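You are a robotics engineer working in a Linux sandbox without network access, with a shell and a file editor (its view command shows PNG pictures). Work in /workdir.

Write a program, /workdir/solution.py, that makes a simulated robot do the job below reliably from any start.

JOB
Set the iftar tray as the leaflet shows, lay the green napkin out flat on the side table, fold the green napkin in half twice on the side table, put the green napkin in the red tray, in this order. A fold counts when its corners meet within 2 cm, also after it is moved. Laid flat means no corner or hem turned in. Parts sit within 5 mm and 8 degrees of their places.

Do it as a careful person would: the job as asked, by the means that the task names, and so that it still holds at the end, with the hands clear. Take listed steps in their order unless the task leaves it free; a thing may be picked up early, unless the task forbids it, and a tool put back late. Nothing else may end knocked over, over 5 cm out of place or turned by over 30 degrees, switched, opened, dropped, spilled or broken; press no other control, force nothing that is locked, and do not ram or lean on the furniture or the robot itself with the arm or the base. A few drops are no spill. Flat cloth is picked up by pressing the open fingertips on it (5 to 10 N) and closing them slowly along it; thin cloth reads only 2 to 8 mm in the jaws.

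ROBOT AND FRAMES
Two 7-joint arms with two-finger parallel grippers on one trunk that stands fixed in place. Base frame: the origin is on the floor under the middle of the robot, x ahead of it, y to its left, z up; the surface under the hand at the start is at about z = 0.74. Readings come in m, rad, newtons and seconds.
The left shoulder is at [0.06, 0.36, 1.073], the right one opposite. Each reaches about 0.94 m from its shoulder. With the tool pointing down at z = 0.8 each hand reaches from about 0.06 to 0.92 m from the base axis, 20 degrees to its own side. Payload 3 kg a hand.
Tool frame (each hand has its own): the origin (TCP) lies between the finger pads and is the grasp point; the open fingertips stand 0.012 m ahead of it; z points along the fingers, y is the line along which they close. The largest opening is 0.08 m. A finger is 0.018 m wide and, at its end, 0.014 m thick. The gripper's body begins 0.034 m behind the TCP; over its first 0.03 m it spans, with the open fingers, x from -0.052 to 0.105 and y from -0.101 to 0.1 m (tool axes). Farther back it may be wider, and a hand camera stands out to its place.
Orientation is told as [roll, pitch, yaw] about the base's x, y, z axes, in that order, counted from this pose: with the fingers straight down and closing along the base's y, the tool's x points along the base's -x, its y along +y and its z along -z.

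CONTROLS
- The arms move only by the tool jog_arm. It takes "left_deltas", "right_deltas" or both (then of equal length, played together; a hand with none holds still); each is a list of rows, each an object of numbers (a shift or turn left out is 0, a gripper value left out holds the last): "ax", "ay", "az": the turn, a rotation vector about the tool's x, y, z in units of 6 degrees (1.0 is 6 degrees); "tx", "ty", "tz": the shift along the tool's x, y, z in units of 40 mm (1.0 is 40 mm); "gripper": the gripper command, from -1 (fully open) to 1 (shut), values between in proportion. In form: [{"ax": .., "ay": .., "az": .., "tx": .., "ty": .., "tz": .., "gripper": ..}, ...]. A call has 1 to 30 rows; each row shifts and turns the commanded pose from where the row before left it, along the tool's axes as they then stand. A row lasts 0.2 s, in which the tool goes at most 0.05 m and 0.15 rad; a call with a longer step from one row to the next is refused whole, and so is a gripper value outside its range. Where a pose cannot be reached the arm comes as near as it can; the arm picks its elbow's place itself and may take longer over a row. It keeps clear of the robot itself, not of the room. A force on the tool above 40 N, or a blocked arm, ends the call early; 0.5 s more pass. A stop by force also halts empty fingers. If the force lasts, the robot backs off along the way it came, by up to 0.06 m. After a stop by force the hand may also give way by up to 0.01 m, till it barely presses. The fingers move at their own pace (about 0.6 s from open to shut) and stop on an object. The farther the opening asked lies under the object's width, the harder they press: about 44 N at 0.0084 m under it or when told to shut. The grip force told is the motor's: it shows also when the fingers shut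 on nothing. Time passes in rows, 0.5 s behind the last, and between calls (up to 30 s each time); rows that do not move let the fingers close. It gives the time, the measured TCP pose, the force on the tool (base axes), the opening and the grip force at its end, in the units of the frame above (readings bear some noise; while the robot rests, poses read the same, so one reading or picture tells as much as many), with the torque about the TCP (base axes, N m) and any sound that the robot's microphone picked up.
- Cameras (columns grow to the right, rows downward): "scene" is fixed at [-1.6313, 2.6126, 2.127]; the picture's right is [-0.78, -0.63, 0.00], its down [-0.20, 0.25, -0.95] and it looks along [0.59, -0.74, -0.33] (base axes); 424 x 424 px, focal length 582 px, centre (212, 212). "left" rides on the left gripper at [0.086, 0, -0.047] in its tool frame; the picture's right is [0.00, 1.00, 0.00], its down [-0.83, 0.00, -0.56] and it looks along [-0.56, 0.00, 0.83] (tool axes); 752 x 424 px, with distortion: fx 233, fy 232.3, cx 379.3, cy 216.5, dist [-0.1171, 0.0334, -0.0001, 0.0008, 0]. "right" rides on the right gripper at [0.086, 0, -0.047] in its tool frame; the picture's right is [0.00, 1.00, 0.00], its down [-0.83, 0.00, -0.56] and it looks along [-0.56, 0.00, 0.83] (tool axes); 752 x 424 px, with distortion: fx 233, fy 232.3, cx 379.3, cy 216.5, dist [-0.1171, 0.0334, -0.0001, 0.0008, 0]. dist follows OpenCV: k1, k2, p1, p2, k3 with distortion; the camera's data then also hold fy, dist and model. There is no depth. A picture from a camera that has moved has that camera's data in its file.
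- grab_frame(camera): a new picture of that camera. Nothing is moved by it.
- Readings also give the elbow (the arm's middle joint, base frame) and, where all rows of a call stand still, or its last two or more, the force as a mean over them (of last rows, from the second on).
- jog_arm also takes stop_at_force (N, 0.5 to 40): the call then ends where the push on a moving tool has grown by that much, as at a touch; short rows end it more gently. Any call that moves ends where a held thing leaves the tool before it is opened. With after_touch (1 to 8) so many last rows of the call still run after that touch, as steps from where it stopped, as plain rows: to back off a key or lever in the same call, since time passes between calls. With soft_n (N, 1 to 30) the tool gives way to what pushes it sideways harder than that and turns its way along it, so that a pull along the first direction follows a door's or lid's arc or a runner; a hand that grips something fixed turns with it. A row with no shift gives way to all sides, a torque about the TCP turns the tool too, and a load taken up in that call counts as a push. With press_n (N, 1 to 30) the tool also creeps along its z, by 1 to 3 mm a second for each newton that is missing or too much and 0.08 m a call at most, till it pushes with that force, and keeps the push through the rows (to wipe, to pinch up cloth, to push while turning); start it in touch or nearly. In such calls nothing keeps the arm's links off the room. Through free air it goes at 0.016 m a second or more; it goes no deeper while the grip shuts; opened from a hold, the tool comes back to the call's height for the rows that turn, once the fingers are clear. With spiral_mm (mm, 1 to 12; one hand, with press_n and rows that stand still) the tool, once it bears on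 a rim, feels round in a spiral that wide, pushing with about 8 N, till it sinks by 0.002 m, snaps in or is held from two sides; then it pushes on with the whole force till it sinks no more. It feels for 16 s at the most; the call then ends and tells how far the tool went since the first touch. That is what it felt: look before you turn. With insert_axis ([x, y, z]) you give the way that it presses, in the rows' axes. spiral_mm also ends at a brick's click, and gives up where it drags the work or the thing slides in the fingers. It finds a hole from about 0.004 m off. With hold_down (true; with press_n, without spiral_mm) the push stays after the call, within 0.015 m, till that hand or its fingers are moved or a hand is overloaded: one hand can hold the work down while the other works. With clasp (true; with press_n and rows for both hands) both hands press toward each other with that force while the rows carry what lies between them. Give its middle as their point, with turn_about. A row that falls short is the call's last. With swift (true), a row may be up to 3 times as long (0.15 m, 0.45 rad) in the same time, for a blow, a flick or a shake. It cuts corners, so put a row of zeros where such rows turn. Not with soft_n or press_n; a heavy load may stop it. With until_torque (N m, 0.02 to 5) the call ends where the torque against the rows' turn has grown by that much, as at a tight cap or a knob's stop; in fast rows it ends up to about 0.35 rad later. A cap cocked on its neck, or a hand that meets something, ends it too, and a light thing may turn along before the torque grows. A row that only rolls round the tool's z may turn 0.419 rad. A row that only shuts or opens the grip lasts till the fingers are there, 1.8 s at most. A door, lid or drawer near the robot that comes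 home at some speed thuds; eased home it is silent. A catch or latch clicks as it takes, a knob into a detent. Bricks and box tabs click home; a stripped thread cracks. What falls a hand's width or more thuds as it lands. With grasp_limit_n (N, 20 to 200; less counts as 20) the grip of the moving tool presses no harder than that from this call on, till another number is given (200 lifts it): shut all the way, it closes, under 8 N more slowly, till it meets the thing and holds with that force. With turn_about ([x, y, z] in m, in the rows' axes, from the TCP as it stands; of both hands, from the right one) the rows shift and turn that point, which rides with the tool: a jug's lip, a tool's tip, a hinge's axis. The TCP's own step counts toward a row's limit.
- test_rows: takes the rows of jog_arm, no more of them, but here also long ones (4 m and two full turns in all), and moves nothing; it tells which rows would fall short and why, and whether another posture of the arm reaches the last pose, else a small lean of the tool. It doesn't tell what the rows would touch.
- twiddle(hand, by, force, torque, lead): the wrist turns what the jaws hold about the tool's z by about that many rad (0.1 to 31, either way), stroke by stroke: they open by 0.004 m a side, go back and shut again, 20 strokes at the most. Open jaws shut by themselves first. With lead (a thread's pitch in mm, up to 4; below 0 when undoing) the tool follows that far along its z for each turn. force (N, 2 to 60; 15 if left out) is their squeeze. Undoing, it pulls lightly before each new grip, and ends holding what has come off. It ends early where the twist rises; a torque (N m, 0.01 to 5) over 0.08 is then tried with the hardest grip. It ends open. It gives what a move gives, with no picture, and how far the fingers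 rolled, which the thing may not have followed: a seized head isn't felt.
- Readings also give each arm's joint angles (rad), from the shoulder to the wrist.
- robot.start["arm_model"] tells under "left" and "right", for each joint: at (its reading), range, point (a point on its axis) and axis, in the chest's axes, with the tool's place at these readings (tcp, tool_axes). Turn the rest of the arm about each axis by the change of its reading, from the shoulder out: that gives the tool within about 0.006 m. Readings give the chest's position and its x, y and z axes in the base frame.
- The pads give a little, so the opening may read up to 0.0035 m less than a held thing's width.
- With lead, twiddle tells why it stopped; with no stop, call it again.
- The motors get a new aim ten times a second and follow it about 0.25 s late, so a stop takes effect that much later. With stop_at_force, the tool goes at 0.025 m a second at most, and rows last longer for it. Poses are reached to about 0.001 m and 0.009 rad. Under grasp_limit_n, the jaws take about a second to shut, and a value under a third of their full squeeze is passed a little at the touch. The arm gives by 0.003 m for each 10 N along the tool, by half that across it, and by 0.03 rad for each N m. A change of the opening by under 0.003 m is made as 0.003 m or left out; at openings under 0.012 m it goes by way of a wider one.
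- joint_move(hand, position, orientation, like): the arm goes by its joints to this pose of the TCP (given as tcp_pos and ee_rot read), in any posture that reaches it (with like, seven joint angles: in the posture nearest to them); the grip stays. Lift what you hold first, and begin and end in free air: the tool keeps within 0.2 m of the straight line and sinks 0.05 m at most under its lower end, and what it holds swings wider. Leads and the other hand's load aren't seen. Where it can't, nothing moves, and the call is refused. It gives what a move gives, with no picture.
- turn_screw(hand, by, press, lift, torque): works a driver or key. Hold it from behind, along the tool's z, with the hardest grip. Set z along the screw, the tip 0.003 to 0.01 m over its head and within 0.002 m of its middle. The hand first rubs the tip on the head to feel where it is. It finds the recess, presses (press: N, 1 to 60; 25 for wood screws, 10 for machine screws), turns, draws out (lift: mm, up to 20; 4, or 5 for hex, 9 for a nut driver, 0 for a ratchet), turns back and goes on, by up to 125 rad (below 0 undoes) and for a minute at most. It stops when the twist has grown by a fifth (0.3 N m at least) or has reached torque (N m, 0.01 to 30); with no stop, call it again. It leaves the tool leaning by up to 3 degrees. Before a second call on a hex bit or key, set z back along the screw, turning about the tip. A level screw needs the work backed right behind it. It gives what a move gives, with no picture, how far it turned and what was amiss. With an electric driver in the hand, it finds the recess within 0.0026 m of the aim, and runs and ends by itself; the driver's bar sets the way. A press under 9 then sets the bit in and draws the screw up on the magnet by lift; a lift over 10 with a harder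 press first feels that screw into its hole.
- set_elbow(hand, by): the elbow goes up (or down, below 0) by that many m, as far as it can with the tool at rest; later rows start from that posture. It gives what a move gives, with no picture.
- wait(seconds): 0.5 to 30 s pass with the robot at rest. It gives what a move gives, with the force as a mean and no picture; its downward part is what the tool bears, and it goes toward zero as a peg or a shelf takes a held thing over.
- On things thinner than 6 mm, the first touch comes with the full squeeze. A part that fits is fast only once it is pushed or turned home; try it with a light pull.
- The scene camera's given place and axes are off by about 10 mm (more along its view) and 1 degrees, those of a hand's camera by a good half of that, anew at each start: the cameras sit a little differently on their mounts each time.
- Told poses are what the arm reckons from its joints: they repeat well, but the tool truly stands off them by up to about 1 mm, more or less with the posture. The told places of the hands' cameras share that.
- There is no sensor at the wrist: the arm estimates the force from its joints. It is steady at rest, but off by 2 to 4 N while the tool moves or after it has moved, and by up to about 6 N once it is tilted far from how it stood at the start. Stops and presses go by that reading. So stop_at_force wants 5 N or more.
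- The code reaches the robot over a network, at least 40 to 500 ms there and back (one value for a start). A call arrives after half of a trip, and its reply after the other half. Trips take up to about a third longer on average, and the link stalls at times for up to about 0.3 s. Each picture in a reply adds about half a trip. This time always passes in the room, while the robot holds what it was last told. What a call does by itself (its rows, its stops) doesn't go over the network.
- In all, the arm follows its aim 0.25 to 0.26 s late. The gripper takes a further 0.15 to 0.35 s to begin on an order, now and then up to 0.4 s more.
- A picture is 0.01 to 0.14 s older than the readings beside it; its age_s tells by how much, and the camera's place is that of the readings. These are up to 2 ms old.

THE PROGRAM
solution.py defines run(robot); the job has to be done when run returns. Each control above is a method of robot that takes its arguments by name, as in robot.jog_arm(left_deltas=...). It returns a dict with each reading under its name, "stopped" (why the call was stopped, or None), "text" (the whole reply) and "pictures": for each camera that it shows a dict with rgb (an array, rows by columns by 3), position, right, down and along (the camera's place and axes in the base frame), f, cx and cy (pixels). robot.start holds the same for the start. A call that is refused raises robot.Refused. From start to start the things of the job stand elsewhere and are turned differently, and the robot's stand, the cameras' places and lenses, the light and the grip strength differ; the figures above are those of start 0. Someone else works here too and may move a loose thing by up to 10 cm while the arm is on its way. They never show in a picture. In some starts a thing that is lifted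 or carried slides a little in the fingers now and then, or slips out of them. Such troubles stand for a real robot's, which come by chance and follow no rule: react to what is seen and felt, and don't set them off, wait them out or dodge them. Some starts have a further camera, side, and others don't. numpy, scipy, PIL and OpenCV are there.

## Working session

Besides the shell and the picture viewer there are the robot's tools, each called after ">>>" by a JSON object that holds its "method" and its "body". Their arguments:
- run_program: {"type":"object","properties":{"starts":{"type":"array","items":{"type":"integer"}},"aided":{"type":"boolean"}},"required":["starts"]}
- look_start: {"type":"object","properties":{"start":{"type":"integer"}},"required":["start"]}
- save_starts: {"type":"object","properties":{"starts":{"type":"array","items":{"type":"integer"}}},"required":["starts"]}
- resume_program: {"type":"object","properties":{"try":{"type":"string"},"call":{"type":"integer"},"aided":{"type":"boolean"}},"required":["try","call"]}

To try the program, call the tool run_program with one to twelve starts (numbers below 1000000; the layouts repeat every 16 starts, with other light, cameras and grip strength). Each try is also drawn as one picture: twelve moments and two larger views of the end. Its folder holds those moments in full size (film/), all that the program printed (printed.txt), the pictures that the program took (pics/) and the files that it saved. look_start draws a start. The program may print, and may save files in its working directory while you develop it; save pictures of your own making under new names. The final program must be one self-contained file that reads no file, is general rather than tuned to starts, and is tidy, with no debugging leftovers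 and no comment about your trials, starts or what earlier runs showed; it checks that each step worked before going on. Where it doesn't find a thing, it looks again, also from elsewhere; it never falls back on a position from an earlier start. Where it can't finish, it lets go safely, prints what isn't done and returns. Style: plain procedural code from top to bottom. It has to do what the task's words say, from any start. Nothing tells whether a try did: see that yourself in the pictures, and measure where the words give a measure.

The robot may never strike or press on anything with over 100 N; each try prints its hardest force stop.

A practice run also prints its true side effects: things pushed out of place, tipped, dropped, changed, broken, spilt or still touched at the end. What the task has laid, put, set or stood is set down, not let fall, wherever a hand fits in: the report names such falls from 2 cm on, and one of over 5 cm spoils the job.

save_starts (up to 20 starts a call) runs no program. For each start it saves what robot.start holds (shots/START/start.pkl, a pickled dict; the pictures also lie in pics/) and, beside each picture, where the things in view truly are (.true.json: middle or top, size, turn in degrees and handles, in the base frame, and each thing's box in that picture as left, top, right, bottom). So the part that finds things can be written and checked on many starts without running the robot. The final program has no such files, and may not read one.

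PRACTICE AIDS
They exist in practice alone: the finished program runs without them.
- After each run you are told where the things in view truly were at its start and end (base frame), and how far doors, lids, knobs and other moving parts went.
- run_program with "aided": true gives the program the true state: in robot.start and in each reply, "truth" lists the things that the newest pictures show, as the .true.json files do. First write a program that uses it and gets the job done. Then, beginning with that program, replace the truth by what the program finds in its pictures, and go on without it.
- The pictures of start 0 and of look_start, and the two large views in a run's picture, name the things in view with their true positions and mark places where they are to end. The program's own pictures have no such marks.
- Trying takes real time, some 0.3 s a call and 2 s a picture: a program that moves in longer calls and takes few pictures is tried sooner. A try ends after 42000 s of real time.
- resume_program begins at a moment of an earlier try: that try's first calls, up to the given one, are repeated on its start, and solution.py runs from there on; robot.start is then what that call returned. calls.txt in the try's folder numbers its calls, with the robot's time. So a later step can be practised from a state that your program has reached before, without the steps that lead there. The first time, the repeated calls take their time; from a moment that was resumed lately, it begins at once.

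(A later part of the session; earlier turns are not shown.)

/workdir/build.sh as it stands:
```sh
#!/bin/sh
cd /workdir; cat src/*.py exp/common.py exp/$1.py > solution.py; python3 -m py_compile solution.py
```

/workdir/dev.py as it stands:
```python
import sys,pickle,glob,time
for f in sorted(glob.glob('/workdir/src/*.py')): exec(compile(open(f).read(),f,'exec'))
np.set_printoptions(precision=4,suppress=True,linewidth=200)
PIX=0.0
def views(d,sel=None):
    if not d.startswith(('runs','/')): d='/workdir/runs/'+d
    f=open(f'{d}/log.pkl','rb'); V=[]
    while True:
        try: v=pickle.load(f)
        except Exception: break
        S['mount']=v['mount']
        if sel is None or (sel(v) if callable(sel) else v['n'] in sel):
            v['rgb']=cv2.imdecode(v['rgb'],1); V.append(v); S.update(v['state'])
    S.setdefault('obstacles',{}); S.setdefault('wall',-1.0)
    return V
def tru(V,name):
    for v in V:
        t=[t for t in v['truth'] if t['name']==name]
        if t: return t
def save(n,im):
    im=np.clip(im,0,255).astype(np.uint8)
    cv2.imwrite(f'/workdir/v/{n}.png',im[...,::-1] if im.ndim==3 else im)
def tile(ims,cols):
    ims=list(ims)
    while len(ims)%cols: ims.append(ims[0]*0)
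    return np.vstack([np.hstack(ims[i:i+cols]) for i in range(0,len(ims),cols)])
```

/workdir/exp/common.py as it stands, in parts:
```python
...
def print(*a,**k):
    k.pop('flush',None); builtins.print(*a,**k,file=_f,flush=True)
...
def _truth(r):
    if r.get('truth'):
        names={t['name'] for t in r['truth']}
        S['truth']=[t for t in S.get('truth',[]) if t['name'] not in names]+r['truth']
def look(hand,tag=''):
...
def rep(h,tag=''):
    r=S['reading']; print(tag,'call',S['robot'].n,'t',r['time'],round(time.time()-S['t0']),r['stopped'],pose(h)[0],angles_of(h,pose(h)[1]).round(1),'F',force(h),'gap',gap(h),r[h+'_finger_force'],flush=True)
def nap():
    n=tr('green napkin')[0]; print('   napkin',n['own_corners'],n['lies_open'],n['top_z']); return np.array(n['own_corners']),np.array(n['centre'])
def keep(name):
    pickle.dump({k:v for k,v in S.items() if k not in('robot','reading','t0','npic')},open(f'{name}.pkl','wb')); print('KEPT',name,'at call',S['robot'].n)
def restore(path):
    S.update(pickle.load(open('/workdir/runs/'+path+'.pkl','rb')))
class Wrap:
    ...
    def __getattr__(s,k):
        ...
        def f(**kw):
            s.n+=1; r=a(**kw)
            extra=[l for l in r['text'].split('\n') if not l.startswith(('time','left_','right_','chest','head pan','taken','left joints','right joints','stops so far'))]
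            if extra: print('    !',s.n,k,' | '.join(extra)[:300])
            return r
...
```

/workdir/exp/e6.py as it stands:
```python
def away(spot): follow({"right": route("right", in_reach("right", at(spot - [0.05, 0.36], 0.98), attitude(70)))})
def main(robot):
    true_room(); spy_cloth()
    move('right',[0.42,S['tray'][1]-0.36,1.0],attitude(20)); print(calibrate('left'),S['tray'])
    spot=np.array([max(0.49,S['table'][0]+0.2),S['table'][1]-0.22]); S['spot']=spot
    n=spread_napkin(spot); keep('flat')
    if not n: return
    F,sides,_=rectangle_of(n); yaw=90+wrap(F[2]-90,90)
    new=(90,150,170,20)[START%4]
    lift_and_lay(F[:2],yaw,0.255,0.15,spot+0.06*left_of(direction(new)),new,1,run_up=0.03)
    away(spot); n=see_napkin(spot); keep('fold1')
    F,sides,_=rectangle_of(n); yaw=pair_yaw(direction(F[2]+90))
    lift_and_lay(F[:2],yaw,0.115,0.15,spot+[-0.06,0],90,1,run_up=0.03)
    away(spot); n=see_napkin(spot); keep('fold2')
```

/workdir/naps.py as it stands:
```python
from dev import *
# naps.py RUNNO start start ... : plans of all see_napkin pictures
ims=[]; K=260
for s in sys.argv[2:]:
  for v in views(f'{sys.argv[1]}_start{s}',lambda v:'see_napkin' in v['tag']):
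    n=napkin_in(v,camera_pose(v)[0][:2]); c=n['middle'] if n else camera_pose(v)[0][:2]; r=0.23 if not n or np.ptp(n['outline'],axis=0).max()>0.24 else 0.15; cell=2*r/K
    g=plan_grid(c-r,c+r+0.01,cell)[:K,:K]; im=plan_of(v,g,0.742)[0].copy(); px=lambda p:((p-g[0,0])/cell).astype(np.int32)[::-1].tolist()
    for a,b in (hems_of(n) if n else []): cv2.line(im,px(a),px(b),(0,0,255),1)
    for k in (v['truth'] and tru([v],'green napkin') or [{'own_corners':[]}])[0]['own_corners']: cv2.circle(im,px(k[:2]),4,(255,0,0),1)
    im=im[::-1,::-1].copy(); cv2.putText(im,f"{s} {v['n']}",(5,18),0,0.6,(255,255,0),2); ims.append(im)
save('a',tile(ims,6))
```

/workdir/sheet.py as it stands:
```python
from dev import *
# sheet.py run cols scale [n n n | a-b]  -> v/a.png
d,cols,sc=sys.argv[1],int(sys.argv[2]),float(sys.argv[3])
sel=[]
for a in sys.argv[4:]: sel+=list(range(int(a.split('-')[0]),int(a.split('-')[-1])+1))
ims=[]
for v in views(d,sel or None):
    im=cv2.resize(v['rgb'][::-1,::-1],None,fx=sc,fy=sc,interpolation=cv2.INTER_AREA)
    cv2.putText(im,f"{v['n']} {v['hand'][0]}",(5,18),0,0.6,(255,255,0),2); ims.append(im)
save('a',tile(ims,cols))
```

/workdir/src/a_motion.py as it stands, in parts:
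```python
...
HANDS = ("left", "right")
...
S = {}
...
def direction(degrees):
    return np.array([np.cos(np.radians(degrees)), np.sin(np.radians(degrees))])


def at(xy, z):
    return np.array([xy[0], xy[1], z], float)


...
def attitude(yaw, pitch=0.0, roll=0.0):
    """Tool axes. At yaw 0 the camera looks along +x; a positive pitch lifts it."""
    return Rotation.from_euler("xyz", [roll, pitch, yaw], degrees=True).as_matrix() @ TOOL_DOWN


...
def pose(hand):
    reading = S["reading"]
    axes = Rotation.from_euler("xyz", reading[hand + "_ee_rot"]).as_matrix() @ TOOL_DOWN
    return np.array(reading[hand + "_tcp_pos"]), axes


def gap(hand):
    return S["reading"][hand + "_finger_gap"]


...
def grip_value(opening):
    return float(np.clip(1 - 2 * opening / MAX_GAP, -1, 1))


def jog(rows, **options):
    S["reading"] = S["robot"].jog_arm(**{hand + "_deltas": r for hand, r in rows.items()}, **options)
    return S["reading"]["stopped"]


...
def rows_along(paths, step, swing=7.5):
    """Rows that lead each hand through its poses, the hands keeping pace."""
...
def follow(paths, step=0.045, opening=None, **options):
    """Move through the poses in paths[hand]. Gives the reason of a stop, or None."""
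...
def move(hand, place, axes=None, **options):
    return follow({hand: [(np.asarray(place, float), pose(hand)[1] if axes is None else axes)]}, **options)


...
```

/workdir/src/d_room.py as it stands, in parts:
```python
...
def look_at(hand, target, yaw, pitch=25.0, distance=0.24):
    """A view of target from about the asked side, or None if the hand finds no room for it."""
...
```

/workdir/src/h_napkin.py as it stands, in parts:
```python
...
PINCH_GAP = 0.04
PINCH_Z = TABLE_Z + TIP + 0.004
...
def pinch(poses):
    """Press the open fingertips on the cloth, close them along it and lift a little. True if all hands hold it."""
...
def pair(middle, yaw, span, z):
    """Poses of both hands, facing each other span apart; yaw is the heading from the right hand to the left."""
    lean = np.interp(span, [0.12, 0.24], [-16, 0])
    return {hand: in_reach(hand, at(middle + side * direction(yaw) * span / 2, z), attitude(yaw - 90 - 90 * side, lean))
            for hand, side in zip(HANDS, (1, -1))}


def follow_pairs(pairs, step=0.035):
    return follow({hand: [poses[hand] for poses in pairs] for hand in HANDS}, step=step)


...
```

View /workdir/v/a.png

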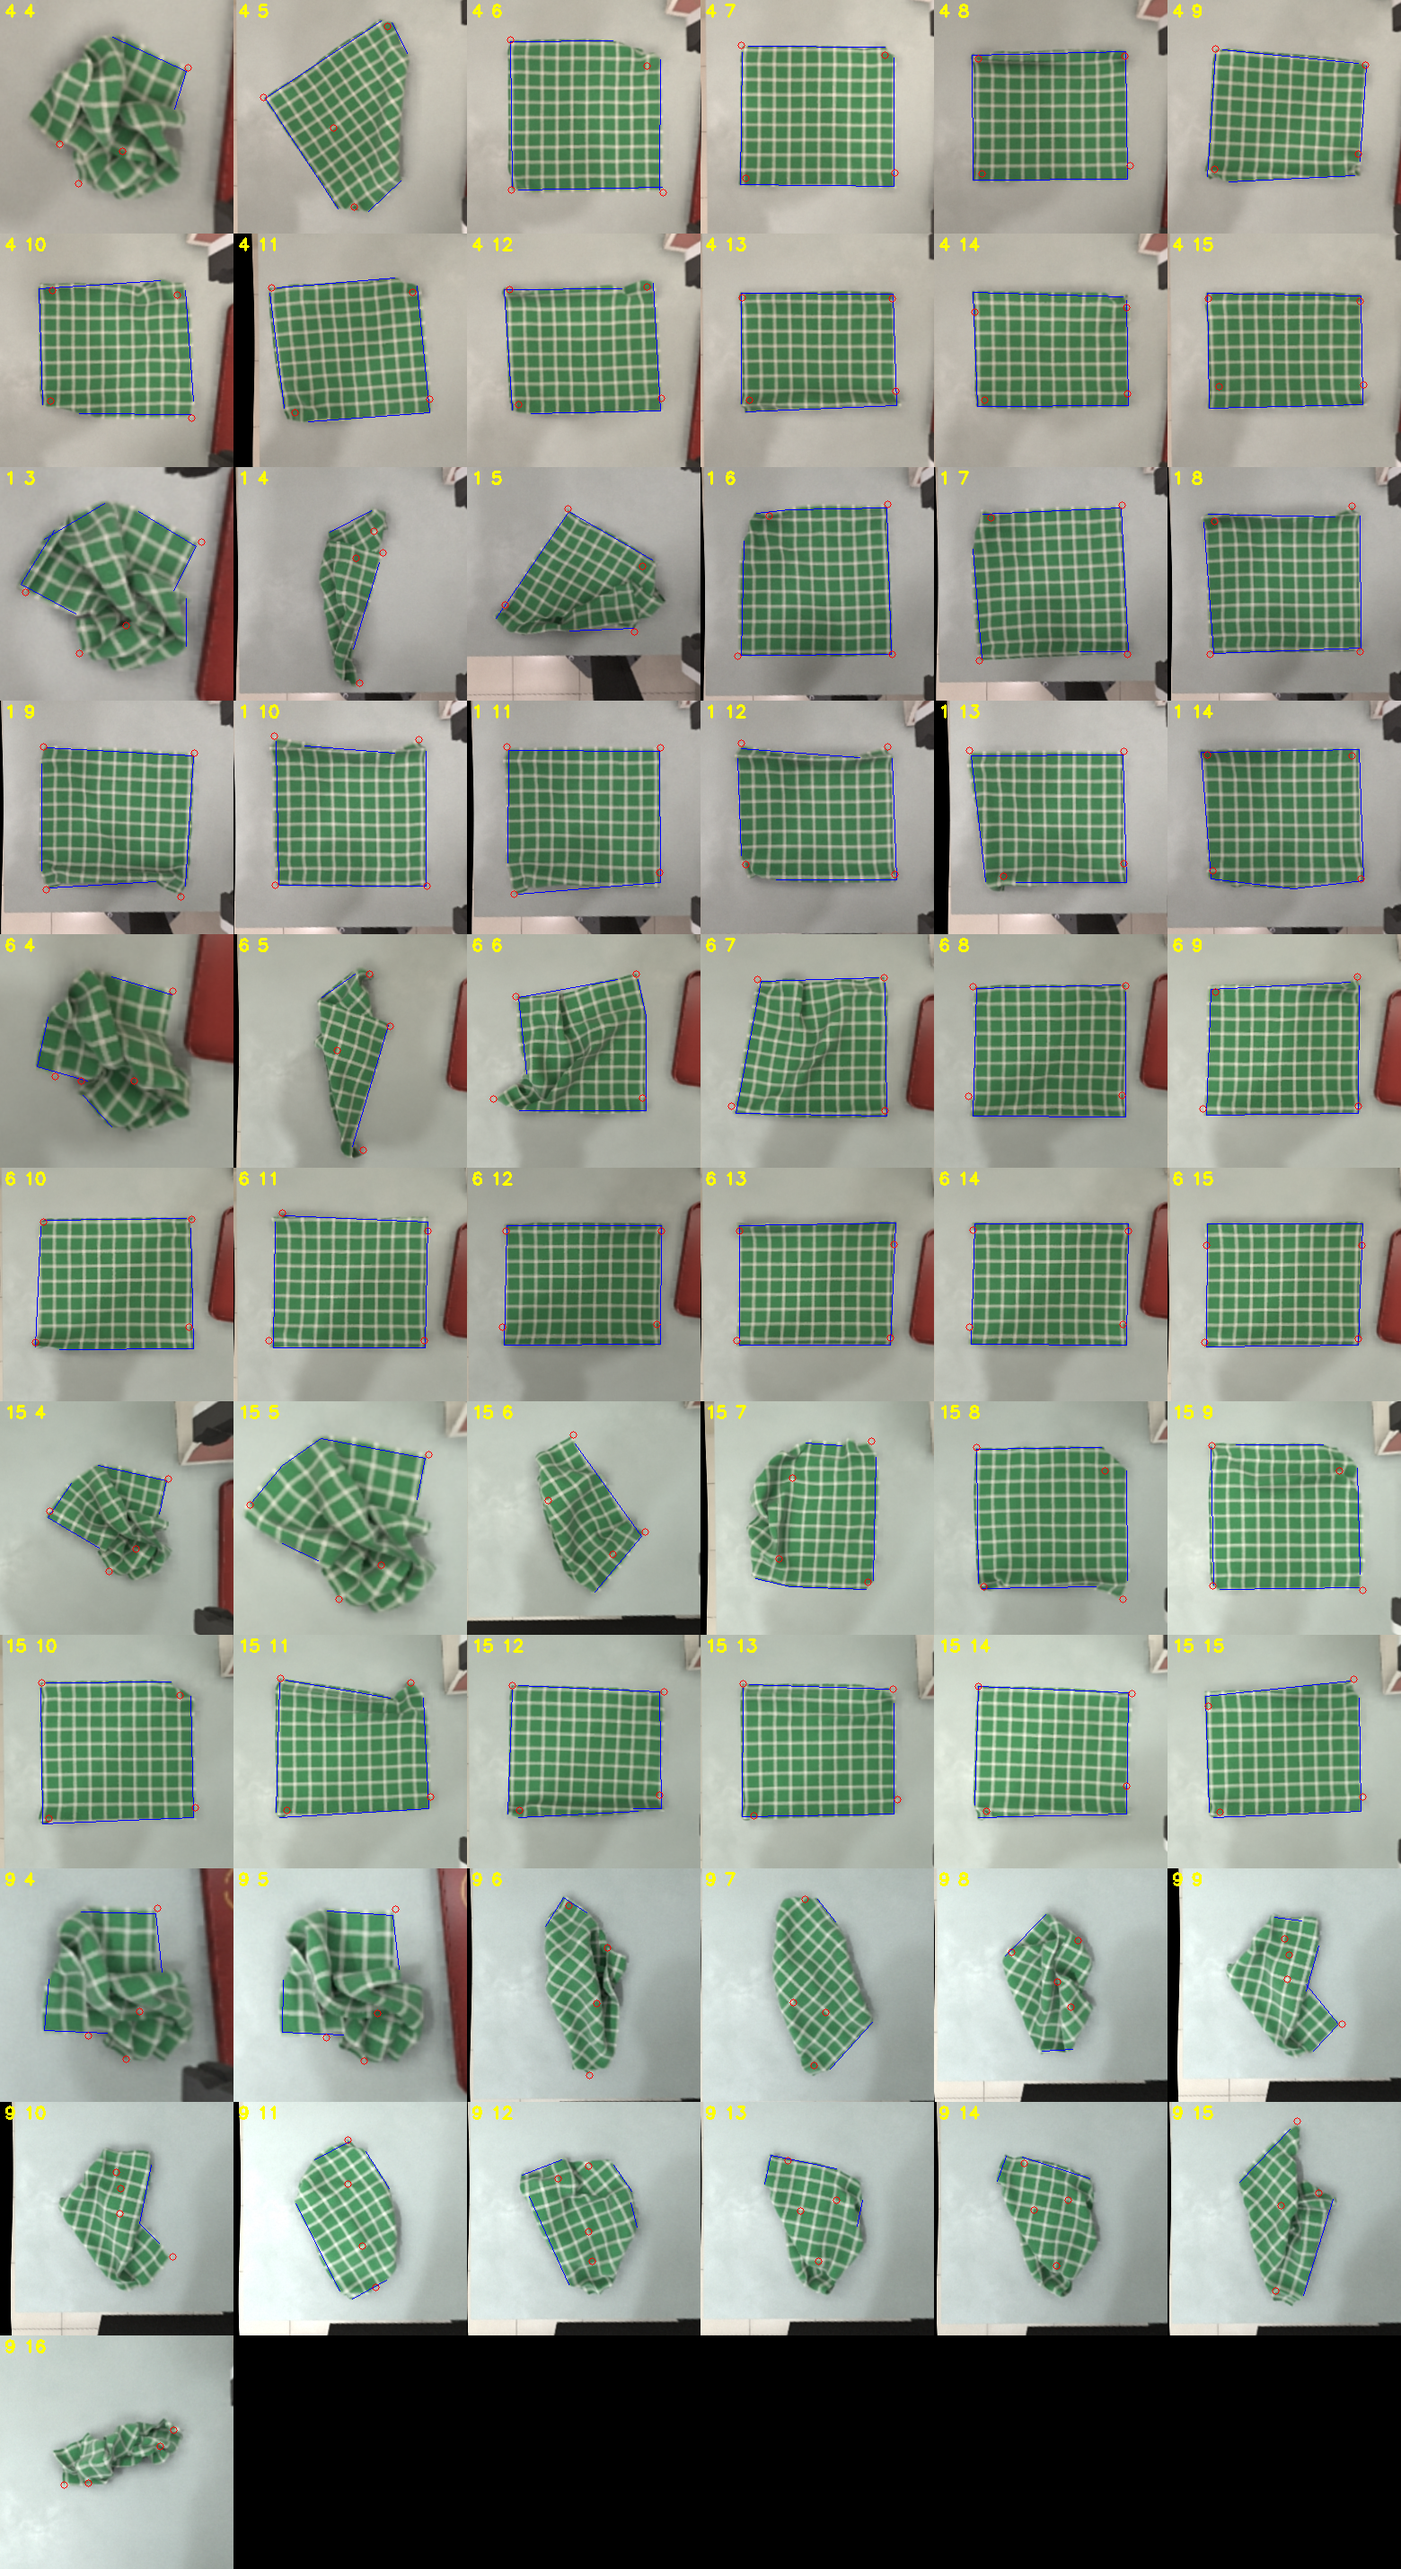

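```bash
cd /workdir
python3 - <<'E'
p='/workdir/exp/common.py'; s=open(p).read()
s=s.replace("'left joints','right joints'))","'left joints','right joints','stops so far'))")
open(p,'w').write(s)
E
grep -B3 -A2 "stopped in" runs/008_start9/log.txt | grep -E "stopped in|call .* F " | sed -e 's/stops so far[^|]*|//' -e 's/the force on the tool passed its limit//' -e 's/(the readings are from after the stop)//' -e 's/the commanded pose is now the measured one//' | cut -c1-260; sed -n '84p' runs/008_start9/calls.txt | cut -c1-300; sed -n '20,33p' runs/008_start4/calls.txt | cut -c1-100
cat > exp/e7.py <<'E'
def T(tag):
    r=S['robot'].grab_frame(camera='scene'); _truth(r); print(tag,S['reading']['time'],pose('left')[0],gap('left'),gap('right')); nap()
def main(robot):
    restore('008_start4/flat'); spot=S['spot']
    print(pinch(pair(np.array([0.385,0.113]),90,0.265,PINCH_Z))); look('left'); look('right'); nap()
    print([t for t in S['reading'].get('truth',[]) if 'napkin' in t['name']])
    P=lambda x,z:pair(np.array([x,0.125]),90,0.265,z)
    follow_pairs([P(0.45,0.95),P(0.6,1.12)]); S['reading']=robot.wait(seconds=1.5)
    print([t for t in S['reading'].get('truth',[]) if 'napkin' in t['name']])
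    look('left'); look('right'); nap()
    for x,z in ((0.66,1.06),(0.63,1.025),(0.6,1.0),(0.51,0.89),(0.39,0.772),(0.36,0.76)):
        follow_pairs([P(x,z)],0.025); print(x,z); look('right'); nap()
    jog({h:[{"gripper": grip_value(PINCH_GAP)}] for h in HANDS}); look('right'); nap()
    follow_pairs([P(0.36,0.82)],0.025); look('right'); nap()
E
./build.sh e7
```

```text
    ! 64 jog_arm  stopped in row 9 (left hand):  at 49 N ; 
    call 74 t 201.8 989 None [0.508  0.4067 0.773 ] [-134.7   -0.1   -0. ] F [ 3.2 -0.3  0. ] gap 0.003 6.2
    ! 77 jog_arm  stopped in row 1 (left hand):  at 48 N ; 
    ! 84 jog_arm  stopped in row 3 (left hand):  at 88 N ; 
    ! 129 jog_arm  stopped in row 3 (left hand):  at 79 N ; 
84 233.2 s jog_arm
20 56.2 s jog_arm
21 58.0 s jog_arm
22 65.3 s jog_arm
23 65.5 s grab_frame
24 69.3 s jog_arm
25 73.1 s jog_arm
26 74.6 s jog_arm
27 84.0 s jog_arm
28 85.6 s jog_arm
29 90.5 s jog_arm
30 95.7 s jog_arm
31 97.1 s jog_arm
32 98.7 s jog_arm
33 101.5 s jog_arm
```

>>> {"method": "resume_program", "body": {"try": "008_start4", "call": 32, "aided": true}}

```text
start 4: the program ran to its end; ended at 141 s after 27 calls; force stops 0; side effects: none; picture: runs/009_start4/film.png
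truly, at the start (base frame, m): red tray middle [0.424, -0.219, 0.748], turned -97.0 degrees; steel coaster middle [0.376, -0.582, 0.758], turned 56.0 degrees; tea glass middle [0.663, -0.561, 0.767], turned -85.0 degrees; glass cover middle [0.543, -0.46, 0.766], turned -90.0 degrees; date bowl middle [0.398, -0.469, 0.762], turned -90.0 degrees; date middle [0.294, -0.461, 0.759], turned -115.0 degrees; date middle [0.449, -0.606, 0.749], turned 149.0 degrees; date middle [0.479, -0.473, 0.759], turned 92.0 degrees; green napkin middle [0.398, 0.035, 0.757], its own corners [[0.36, 0.022, 0.741], [0.319, 0.079, 0.743], [0.37, 0.103, 0.759], [0.468, -0.062, 0.741]], 31% lying open; side table top [0.625, -0.265, 0.74], turned -90.0 degrees; red tray top [0.369, -0.213, 0.744], turned -97.0 degrees; wooden board middle [0.433, -0.504, 0.745], turned -90.0 degrees; iftar tray leaflet middle [0.768, -0.273, 0.873], turned -100.0 degrees
truly, at the end (base frame, m): red tray middle [0.424, -0.219, 0.748], turned -97.0 degrees; steel coaster middle [0.376, -0.582, 0.758], turned 56.0 degrees; tea glass middle [0.663, -0.561, 0.767], turned -85.0 degrees; glass cover middle [0.543, -0.46, 0.766], turned -90.0 degrees; date bowl middle [0.398, -0.469, 0.762], turned -90.0 degrees; green napkin middle [0.468, 0.122, 0.742], its own corners [[0.618, 0.27, 0.741], [0.591, -0.014, 0.741], [0.33, -0.029, 0.743], [0.332, 0.262, 0.741]], 95% lying open; red tray top [0.369, -0.213, 0.744], turned -97.0 degrees
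```

```bash
cd /workdir; grep -v "\[pic" runs/009_start4/log.txt | cut -c1-330; python3 sheet.py 009_start4 3 0.66; python3 - <<'E'
from dev import *
a=cv2.imread('v/a.png'); f=sorted(glob.glob('runs/009_start4/film/*'))
print(len(f))
E
```

```text
True
   napkin [[0.633, 0.267, 0.741], [0.618, -0.016, 0.741], [0.37, -0.042, 0.768], [0.371, 0.249, 0.758]] 0.88 0.775
[{'name': 'green napkin', 'centre': [0.492, 0.112, 0.746], 'corners': [[0.371, 0.249, 0.758], [0.37, -0.042, 0.768], [0.633, -0.016, 0.741], [0.633, 0.267, 0.741]], 'top_z': 0.774, 'own_corners': [[0.633, 0.267, 0.741], [0.618, -0.016, 0.741], [0.37, -0.042, 0.768], [0.371, 0.249, 0.758]], 'lies_open': 0.88}]
[{'name': 'green napkin', 'centre': [0.605, 0.121, 0.999], 'corners': [[0.573, -0.025, 0.878], [0.61, -0.013, 1.102], [0.607, 0.273, 1.018], [0.587, 0.261, 1.104]], 'top_z': 1.121, 'own_corners': [[0.601, 0.269, 0.851], [0.572, -0.011, 0.873], [0.584, -0.027, 1.116], [0.587, 0.261, 1.104]], 'lies_open': 0.13}]
   napkin [[0.604, 0.269, 0.851], [0.572, -0.01, 0.873], [0.584, -0.027, 1.116], [0.587, 0.261, 1.105]] 0.13 1.121
0.66 1.06
   napkin [[0.672, 0.269, 0.79], [0.635, -0.011, 0.812], [0.646, -0.028, 1.055], [0.647, 0.261, 1.044]] 0.14 1.061
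0.63 1.025
   napkin [[0.626, 0.266, 0.756], [0.609, -0.013, 0.779], [0.615, -0.029, 1.022], [0.617, 0.261, 1.009]] 0.13 1.026
0.6 1.0
   napkin [[0.624, 0.267, 0.741], [0.588, -0.015, 0.751], [0.585, -0.029, 0.995], [0.588, 0.261, 0.983]] 0.13 1.0
0.51 0.89
   napkin [[0.623, 0.267, 0.741], [0.59, -0.017, 0.741], [0.495, -0.029, 0.886], [0.496, 0.261, 0.874]] 0.42 0.891
0.39 0.772
   napkin [[0.623, 0.267, 0.741], [0.59, -0.017, 0.741], [0.374, -0.029, 0.769], [0.376, 0.261, 0.756]] 0.8 0.773
0.36 0.76
   napkin [[0.618, 0.27, 0.741], [0.591, -0.016, 0.741], [0.346, -0.031, 0.756], [0.346, 0.261, 0.745]] 0.89 0.761
   napkin [[0.618, 0.27, 0.741], [0.591, -0.014, 0.741], [0.33, -0.029, 0.743], [0.332, 0.262, 0.741]] 0.95 0.754
   napkin [[0.618, 0.27, 0.741], [0.591, -0.014, 0.741], [0.33, -0.029, 0.743], [0.332, 0.262, 0.741]] 0.95 0.754
12
```

View /workdir/v/a.png

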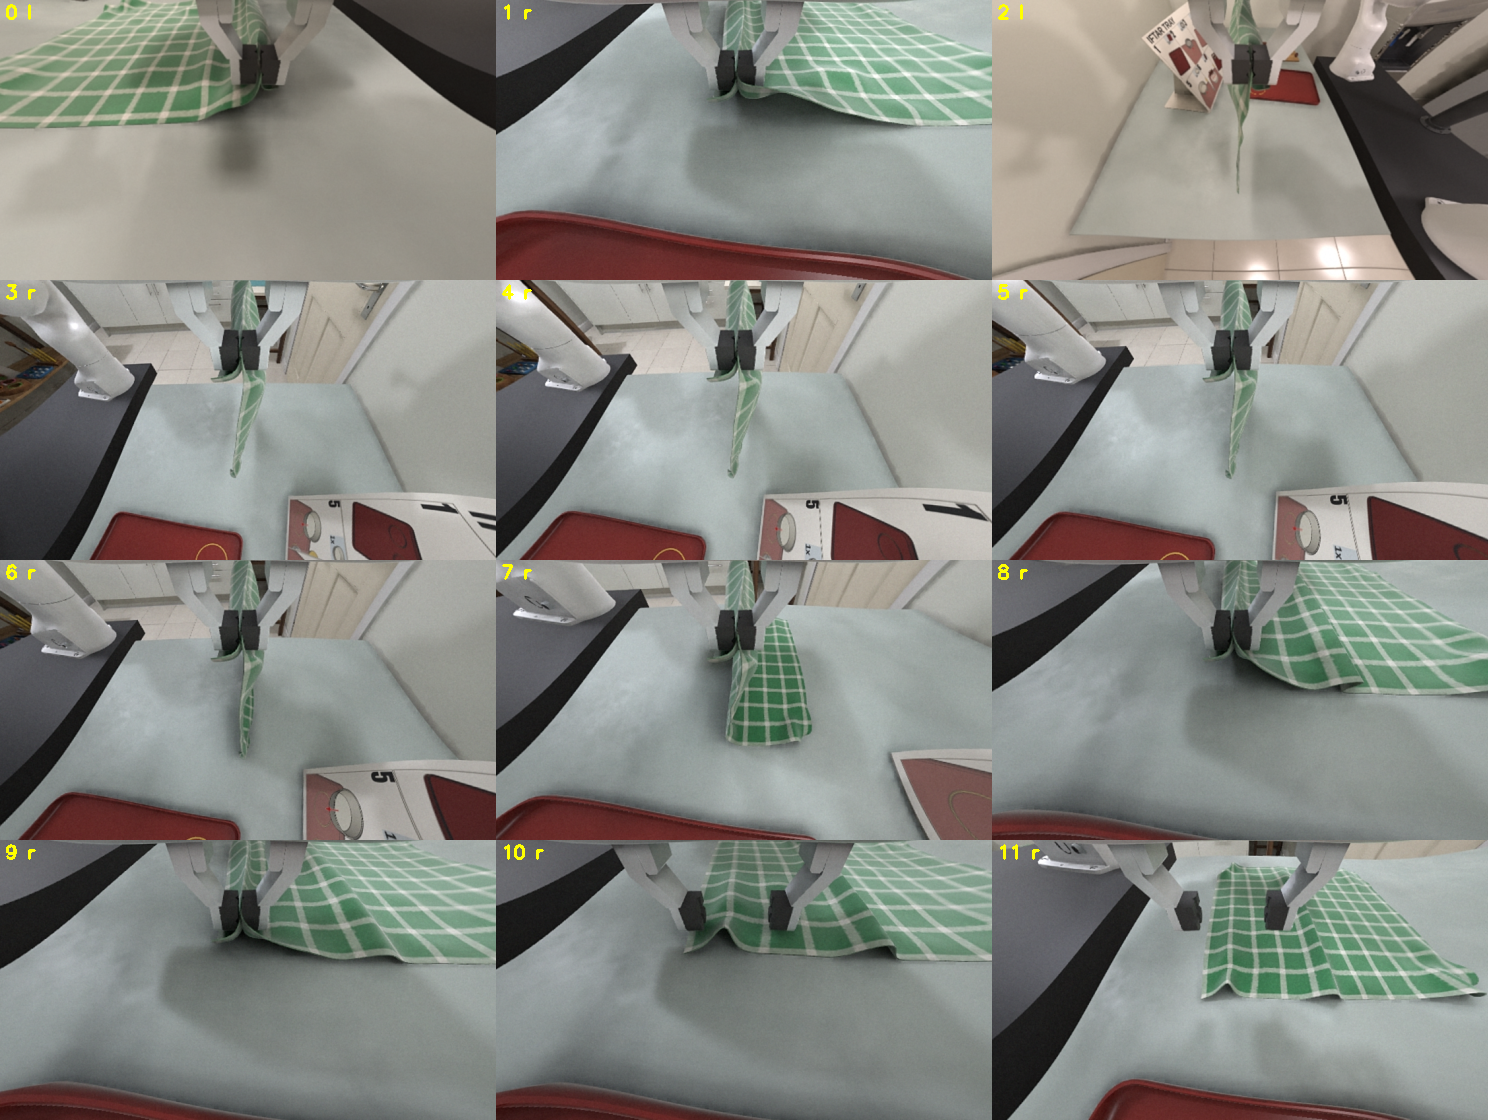

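```bash
cd /workdir
python3 - <<'E'
p='/workdir/exp/common.py'; s=open(p).read()
s=s.replace("s.n+=1; r=a(**kw)\n","s.n+=1; r=a(**kw); _truth(r)\n")
open(p,'w').write(s)
E
cat > exp/e7.py <<'E'
def stroke(h,a,b,A,n):
    follow({h:[(at(a,0.8),A),(at(a,0.765),A)]},opening=0); move(h,at(a,0.757),step=0.01)
    jog({h:[{}]*3},press_n=n); rep(h,'pressed'); look(h); nap()
    rows=rows_along({h:[(at(b,pose(h)[0][2]),A)]},0.005)
    jog(rows,press_n=n); rep(h,'stroked'); look(h); nap()
    move(h,at(b,0.8)); look(h); nap()
def main(robot):
    restore('008_start4/flat'); h='right'; d=direction(135); A=attitude(45)
    c=np.array([0.626,-0.024])
    move('left',[0.5,0.33,0.95])
    stroke(h,c,c+0.04*d,A,4)
E
./build.sh e7
```

```text
(no output)
```

>>> {"method": "resume_program", "body": {"try": "008_start4", "call": 32, "aided": true}}

```text
start 4: the program ran to its end; ended at 111 s after 9 calls; force stops 0; side effects: none; picture: runs/010_start4/film.png
truly, at the start (base frame, m): red tray middle [0.424, -0.219, 0.748], turned -97.0 degrees; steel coaster middle [0.376, -0.582, 0.758], turned 56.0 degrees; tea glass middle [0.663, -0.561, 0.767], turned -85.0 degrees; glass cover middle [0.543, -0.46, 0.766], turned -90.0 degrees; date bowl middle [0.398, -0.469, 0.762], turned -90.0 degrees; date middle [0.294, -0.461, 0.759], turned -115.0 degrees; date middle [0.449, -0.606, 0.749], turned 149.0 degrees; date middle [0.479, -0.473, 0.759], turned 92.0 degrees; green napkin middle [0.398, 0.035, 0.757], its own corners [[0.36, 0.022, 0.741], [0.319, 0.079, 0.743], [0.37, 0.103, 0.759], [0.468, -0.062, 0.741]], 31% lying open; side table top [0.625, -0.265, 0.74], turned -90.0 degrees; red tray top [0.369, -0.213, 0.744], turned -97.0 degrees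; wooden board middle [0.433, -0.504, 0.745], turned -90.0 degrees; iftar tray leaflet middle [0.768, -0.273, 0.873], turned -100.0 degrees
truly, at the end (base frame, m): red tray middle [0.424, -0.219, 0.748], turned -97.0 degrees; tea glass middle [0.663, -0.561, 0.767], turned -85.0 degrees; glass cover middle [0.543, -0.46, 0.766], turned -90.0 degrees; date bowl middle [0.398, -0.469, 0.762], turned -90.0 degrees; green napkin middle [0.509, 0.109, 0.742], its own corners [[0.661, 0.256, 0.741], [0.591, 0.004, 0.742], [0.36, -0.046, 0.741], [0.366, 0.253, 0.745]], 92% lying open; side table top [0.625, -0.265, 0.74], turned -90.0 degrees; red tray top [0.369, -0.213, 0.744], turned -97.0 degrees; iftar tray leaflet middle [0.768, -0.273, 0.873], turned -100.0 degrees
```

```bash
cd /workdir; R=$(ls runs | tail -1); echo $R; grep -v "\[pic" runs/$R/log.txt | cut -c1-200; python3 sheet.py $R 3 0.66
```

```text
010_start4
pressed call 4 t 105.1 27 None [ 0.6263 -0.0237  0.7551] [45.1  0.   0. ] F [0.7 0.5 2.8] gap 0.0 24.8
   napkin [[0.661, 0.256, 0.741], [0.609, -0.014, 0.74], [0.36, -0.046, 0.741], [0.366, 0.253, 0.745]] 0.95 0.752
stroked call 6 t 108.2 54 None [0.5986 0.0041 0.7547] [45.1 -0.1  0. ] F [1.2 0.4 5.8] gap 0.0 24.9
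   napkin [[0.661, 0.256, 0.741], [0.582, 0.014, 0.74], [0.36, -0.046, 0.741], [0.366, 0.253, 0.745]] 0.91 0.767
   napkin [[0.661, 0.256, 0.741], [0.591, 0.004, 0.742], [0.36, -0.046, 0.741], [0.366, 0.253, 0.745]] 0.92 0.764
```

View /workdir/v/a.png

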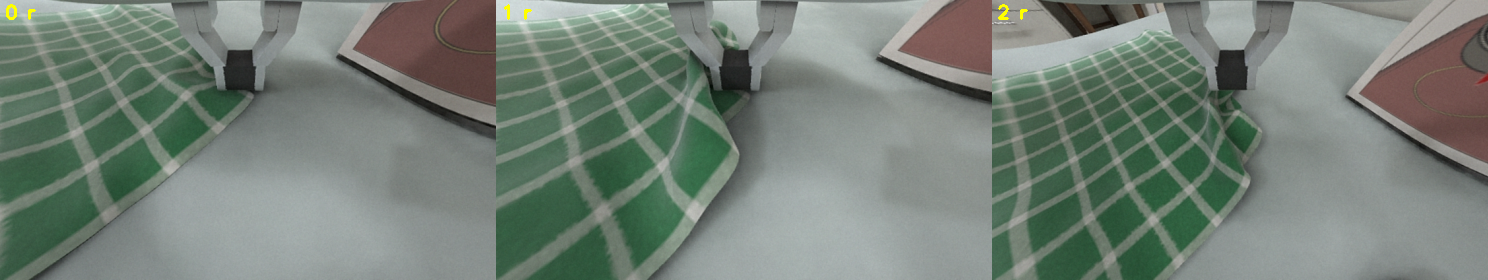

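```bash
cd /workdir && cat > exp/e7.py <<'E'
def main(robot):
    restore('008_start4/flat')
    print(pinch(pair(np.array([0.395,0.105]),90,0.265,PINCH_Z)))
    P=lambda x,z:pair(np.array([x,0.125]),90,0.265,z)
    follow_pairs([P(0.45,0.95),P(0.5,1.12)],0.045); look('right'); nap()
    def both(ds):
        return {h:[dict(zip(('tx','ty','tz'),map(float,pose(h)[1].T@np.array(d)/0.04))) for d in ds] for h in HANDS}
    for ds in ([[0.06,0,0],[-0.12,0,0],[0.12,0,0],[-0.06,0,0]],[[0,0,0.1],[0,0,-0.14],[0,0,0.14],[0,0,-0.1]]):
        print(jog(both(ds),swift=True)); robot.wait(seconds=1.0); rep('right'); nap()
    look('right')
    follow_pairs([P(x,z) for x,z in ((0.3,1.1),(0.33,1.05),(0.48,0.89),(0.6,0.772),(0.63,0.757))],0.035); nap()
    jog({h:[{}]*3+[{'gripper':grip_value(0.044)}] for h in HANDS},press_n=4); look('right'); nap(); rep('right')
    follow_pairs([P(0.63,0.86)]); nap(); move('left',[0.55,0.35,0.95])
    c=nap()[0][1]; look_at('right',c,135,-5,0.13); look_at('right',c,45,25,0.13); keep('s')
E
./build.sh e7
```

```text
(no output)
```

>>> {"method": "resume_program", "body": {"try": "008_start4", "call": 32, "aided": true}}

```text
start 4: the program ran to its end; ended at 151 s after 21 calls; force stops 0; side effects: none; picture: runs/011_start4/film.png
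truly, at the start (base frame, m): red tray middle [0.424, -0.219, 0.748], turned -97.0 degrees; steel coaster middle [0.376, -0.582, 0.758], turned 56.0 degrees; tea glass middle [0.663, -0.561, 0.767], turned -85.0 degrees; glass cover middle [0.543, -0.46, 0.766], turned -90.0 degrees; date bowl middle [0.398, -0.469, 0.762], turned -90.0 degrees; date middle [0.294, -0.461, 0.759], turned -115.0 degrees; date middle [0.449, -0.606, 0.749], turned 149.0 degrees; date middle [0.479, -0.473, 0.759], turned 92.0 degrees; green napkin middle [0.398, 0.035, 0.757], its own corners [[0.36, 0.022, 0.741], [0.319, 0.079, 0.743], [0.37, 0.103, 0.759], [0.468, -0.062, 0.741]], 31% lying open; side table top [0.625, -0.265, 0.74], turned -90.0 degrees; red tray top [0.369, -0.213, 0.744], turned -97.0 degrees; wooden board middle [0.433, -0.504, 0.745], turned -90.0 degrees; iftar tray leaflet middle [0.768, -0.273, 0.873], turned -100.0 degrees
truly, at the end (base frame, m): red tray middle [0.424, -0.219, 0.748], turned -97.0 degrees; tea glass middle [0.663, -0.561, 0.767], turned -85.0 degrees; glass cover middle [0.543, -0.46, 0.766], turned -90.0 degrees; date bowl middle [0.398, -0.469, 0.762], turned -90.0 degrees; green napkin middle [0.542, 0.131, 0.743], its own corners [[0.391, 0.273, 0.741], [0.428, -0.014, 0.756], [0.597, -0.017, 0.741], [0.603, 0.279, 0.748]], 79% lying open; side table top [0.625, -0.265, 0.74], turned -90.0 degrees; red tray top [0.369, -0.213, 0.744], turned -97.0 degrees; iftar tray leaflet middle [0.768, -0.273, 0.873], turned -100.0 degrees
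```

```bash
cd /workdir; R=$(ls runs | tail -1); echo $R; grep -v "\[pic" runs/$R/log.txt | cut -c1-200; python3 - <<'E'
from dev import *
R=sorted(glob.glob('runs/*'))[-1]
ims=[cv2.resize(v['rgb'][::-1,::-1],(500,282),interpolation=cv2.INTER_AREA) for v in views(R)]
v=views('009_start4',[3])[0]; ims.append(cv2.resize(v['rgb'][::-1,::-1][250:320,300:424],(500,282),interpolation=cv2.INTER_CUBIC))
save('a',tile(ims,3))
E
```

```text
011_start4
True
   napkin [[0.515, 0.28, 0.849], [0.492, -0.003, 0.861], [0.495, -0.025, 1.092], [0.492, 0.275, 1.096]] 0.09 1.122
None
 call 9 t 125.5 246 None [ 0.5035 -0.0077  1.1167] [89.9  0.2  0.5] F [-0.3  0.6 -3. ] gap 0.002 32.0
   napkin [[0.509, 0.281, 0.849], [0.5, -0.005, 0.858], [0.494, -0.025, 1.093], [0.493, 0.275, 1.096]] 0.1 1.123
None
 call 11 t 129.2 288 None [ 0.5016 -0.0072  1.12  ] [90.   0.1  0.2] F [-0.2  0.1 -1.6] gap 0.002 32.0
   napkin [[0.505, 0.281, 0.848], [0.492, -0.007, 0.858], [0.494, -0.025, 1.093], [0.492, 0.275, 1.095]] 0.09 1.122
   napkin [[0.39, 0.273, 0.741], [0.425, -0.015, 0.756], [0.615, -0.024, 0.741], [0.616, 0.276, 0.744]] 0.78 0.763
   napkin [[0.391, 0.273, 0.741], [0.428, -0.014, 0.756], [0.596, -0.017, 0.741], [0.602, 0.279, 0.746]] 0.79 0.762
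 call 15 t 138.7 379 None [ 0.6294 -0.0065  0.7553] [90.  -0.1  0. ] F [-1.6 -0.6  1.8] gap 0.0438 0.1
   napkin [[0.391, 0.273, 0.741], [0.428, -0.014, 0.756], [0.597, -0.017, 0.741], [0.603, 0.279, 0.748]] 0.79 0.762
   napkin [[0.391, 0.273, 0.741], [0.428, -0.014, 0.756], [0.597, -0.017, 0.741], [0.603, 0.279, 0.748]] 0.79 0.762
KEPT s at call 21
```

View /workdir/v/a.png

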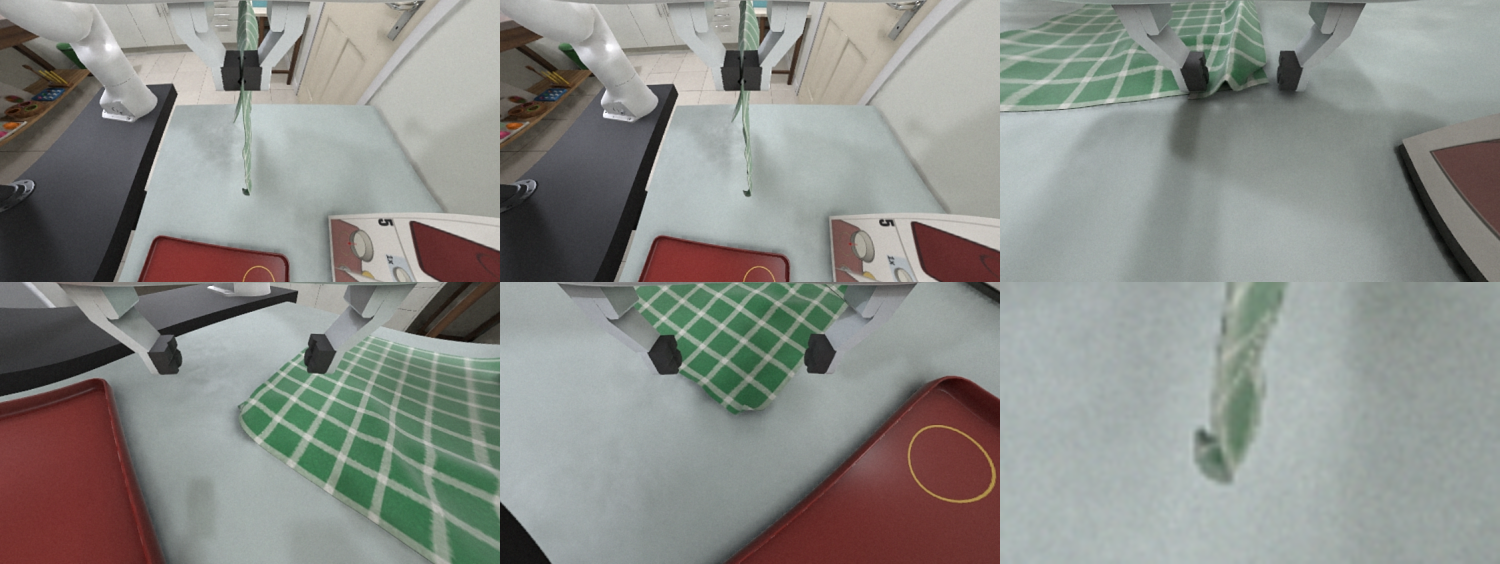

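```bash
cd /workdir
sed -n '/call 57 t/,/call 90 t/p' runs/008_start9/log.txt | grep -vE "jog_arm stops so far: [0-9], the hardest at [0-9]+ N$|napkin|area" | sed -e 's/stops so far[^|]*|//' | cut -c1-150; grep -E "^ +call" runs/008_start9/log.txt | cut -c1-120 | head -5; python3 - <<'E'
from dev import *
f=sorted(glob.glob('runs/008_start9/film/*')); print([x.split('/')[-1] for x in f]); ims=[cv2.imread(x)[...,::-1] for x in f]; print(ims[0].shape)
save('a',tile([cv2.resize(i,(380,int(380*i.shape[0]/i.shape[1])),interpolation=cv2.INTER_AREA) for i in ims[2:10]],4))
E
```

```text
shake_out call 57 t 151.9: {..} [0.49  0.425] 0 -> True
    ! 64 jog_arm  stopped in row 9 (left hand): the force on the tool passed its limit at 49 N (the readings are from after the stop); the commanded p
pinch call 65 t 177.3: {..} -> False
    call 65 t 177.3 897 None [0.3235 0.3697 0.775 ] [ 0.   9.2 -0.2] F [ 1.2 -0.8 -0.3] gap 0.0 5.2
shake_out call 67 t 180.2: {..} [0.49  0.425] 0 -> False
pinch call 74 t 201.8: {..} -> True
    call 74 t 201.8 989 None [0.508  0.4067 0.773 ] [-134.7   -0.1   -0. ] F [ 3.2 -0.3  0. ] gap 0.003 6.2
    ! 77 jog_arm  stopped in row 1 (left hand): the force on the tool passed its limit at 48 N (the readings are from after the stop); the commanded p
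shake_out call 78 t 216.8: {..} [0.49  0.425] 1 -> True
    ! 84 jog_arm  stopped in row 3 (left hand): the force on the tool passed its limit at 88 N (the readings are from after the stop); the commanded p
pinch call 86 t 239.0: {..} -> True
    call 86 t 239.0 1152 None [0.2825 0.4347 0.7745] [-96.3  -7.9 -16.1] F [ 1.1 -0.6 -1.3] gap 0.0019 35.6
shake_out call 90 t 250.0: {..} [0.49  0.425] 0 -> True
    call 18 t 33.8 127 None [0.5066 0.2444 0.7744] [-134.1   -0.1    0.2] F [ 1.1 -1.  -0.4] gap 0.0023 5.0
    call 30 t 72.5 389 None [0.5868 0.4698 0.7729] [-80.8   0.   -0.3] F [ 1.5 -0.7 -1.6] gap 0.0028 14.0
    call 42 t 111.5 624 None [0.3761 0.3427 0.7752] [-10.3   0.1  -0.4] F [ 0.2 -0.6 -2.1] gap 0.0022 15.9
    call 53 t 138.1 732 None [0.5188 0.4328 0.774 ] [-82.1   0.   -0.1] F [ 1.8 -0.9  0. ] gap 0.0022 34.8
    call 65 t 177.3 897 None [0.3235 0.3697 0.775 ] [ 0.   9.2 -0.2] F [ 1.2 -0.8 -0.3] gap 0.0 5.2
['00_0s.png', '01_21s.png', '02_46s.png', '03_71s.png', '04_94s.png', '05_128s.png', '06_153s.png', '07_200s.png', '08_238s.png', '09_284s.png', '10_372s.png', '11_420s.png']
(400, 640, 3)
```

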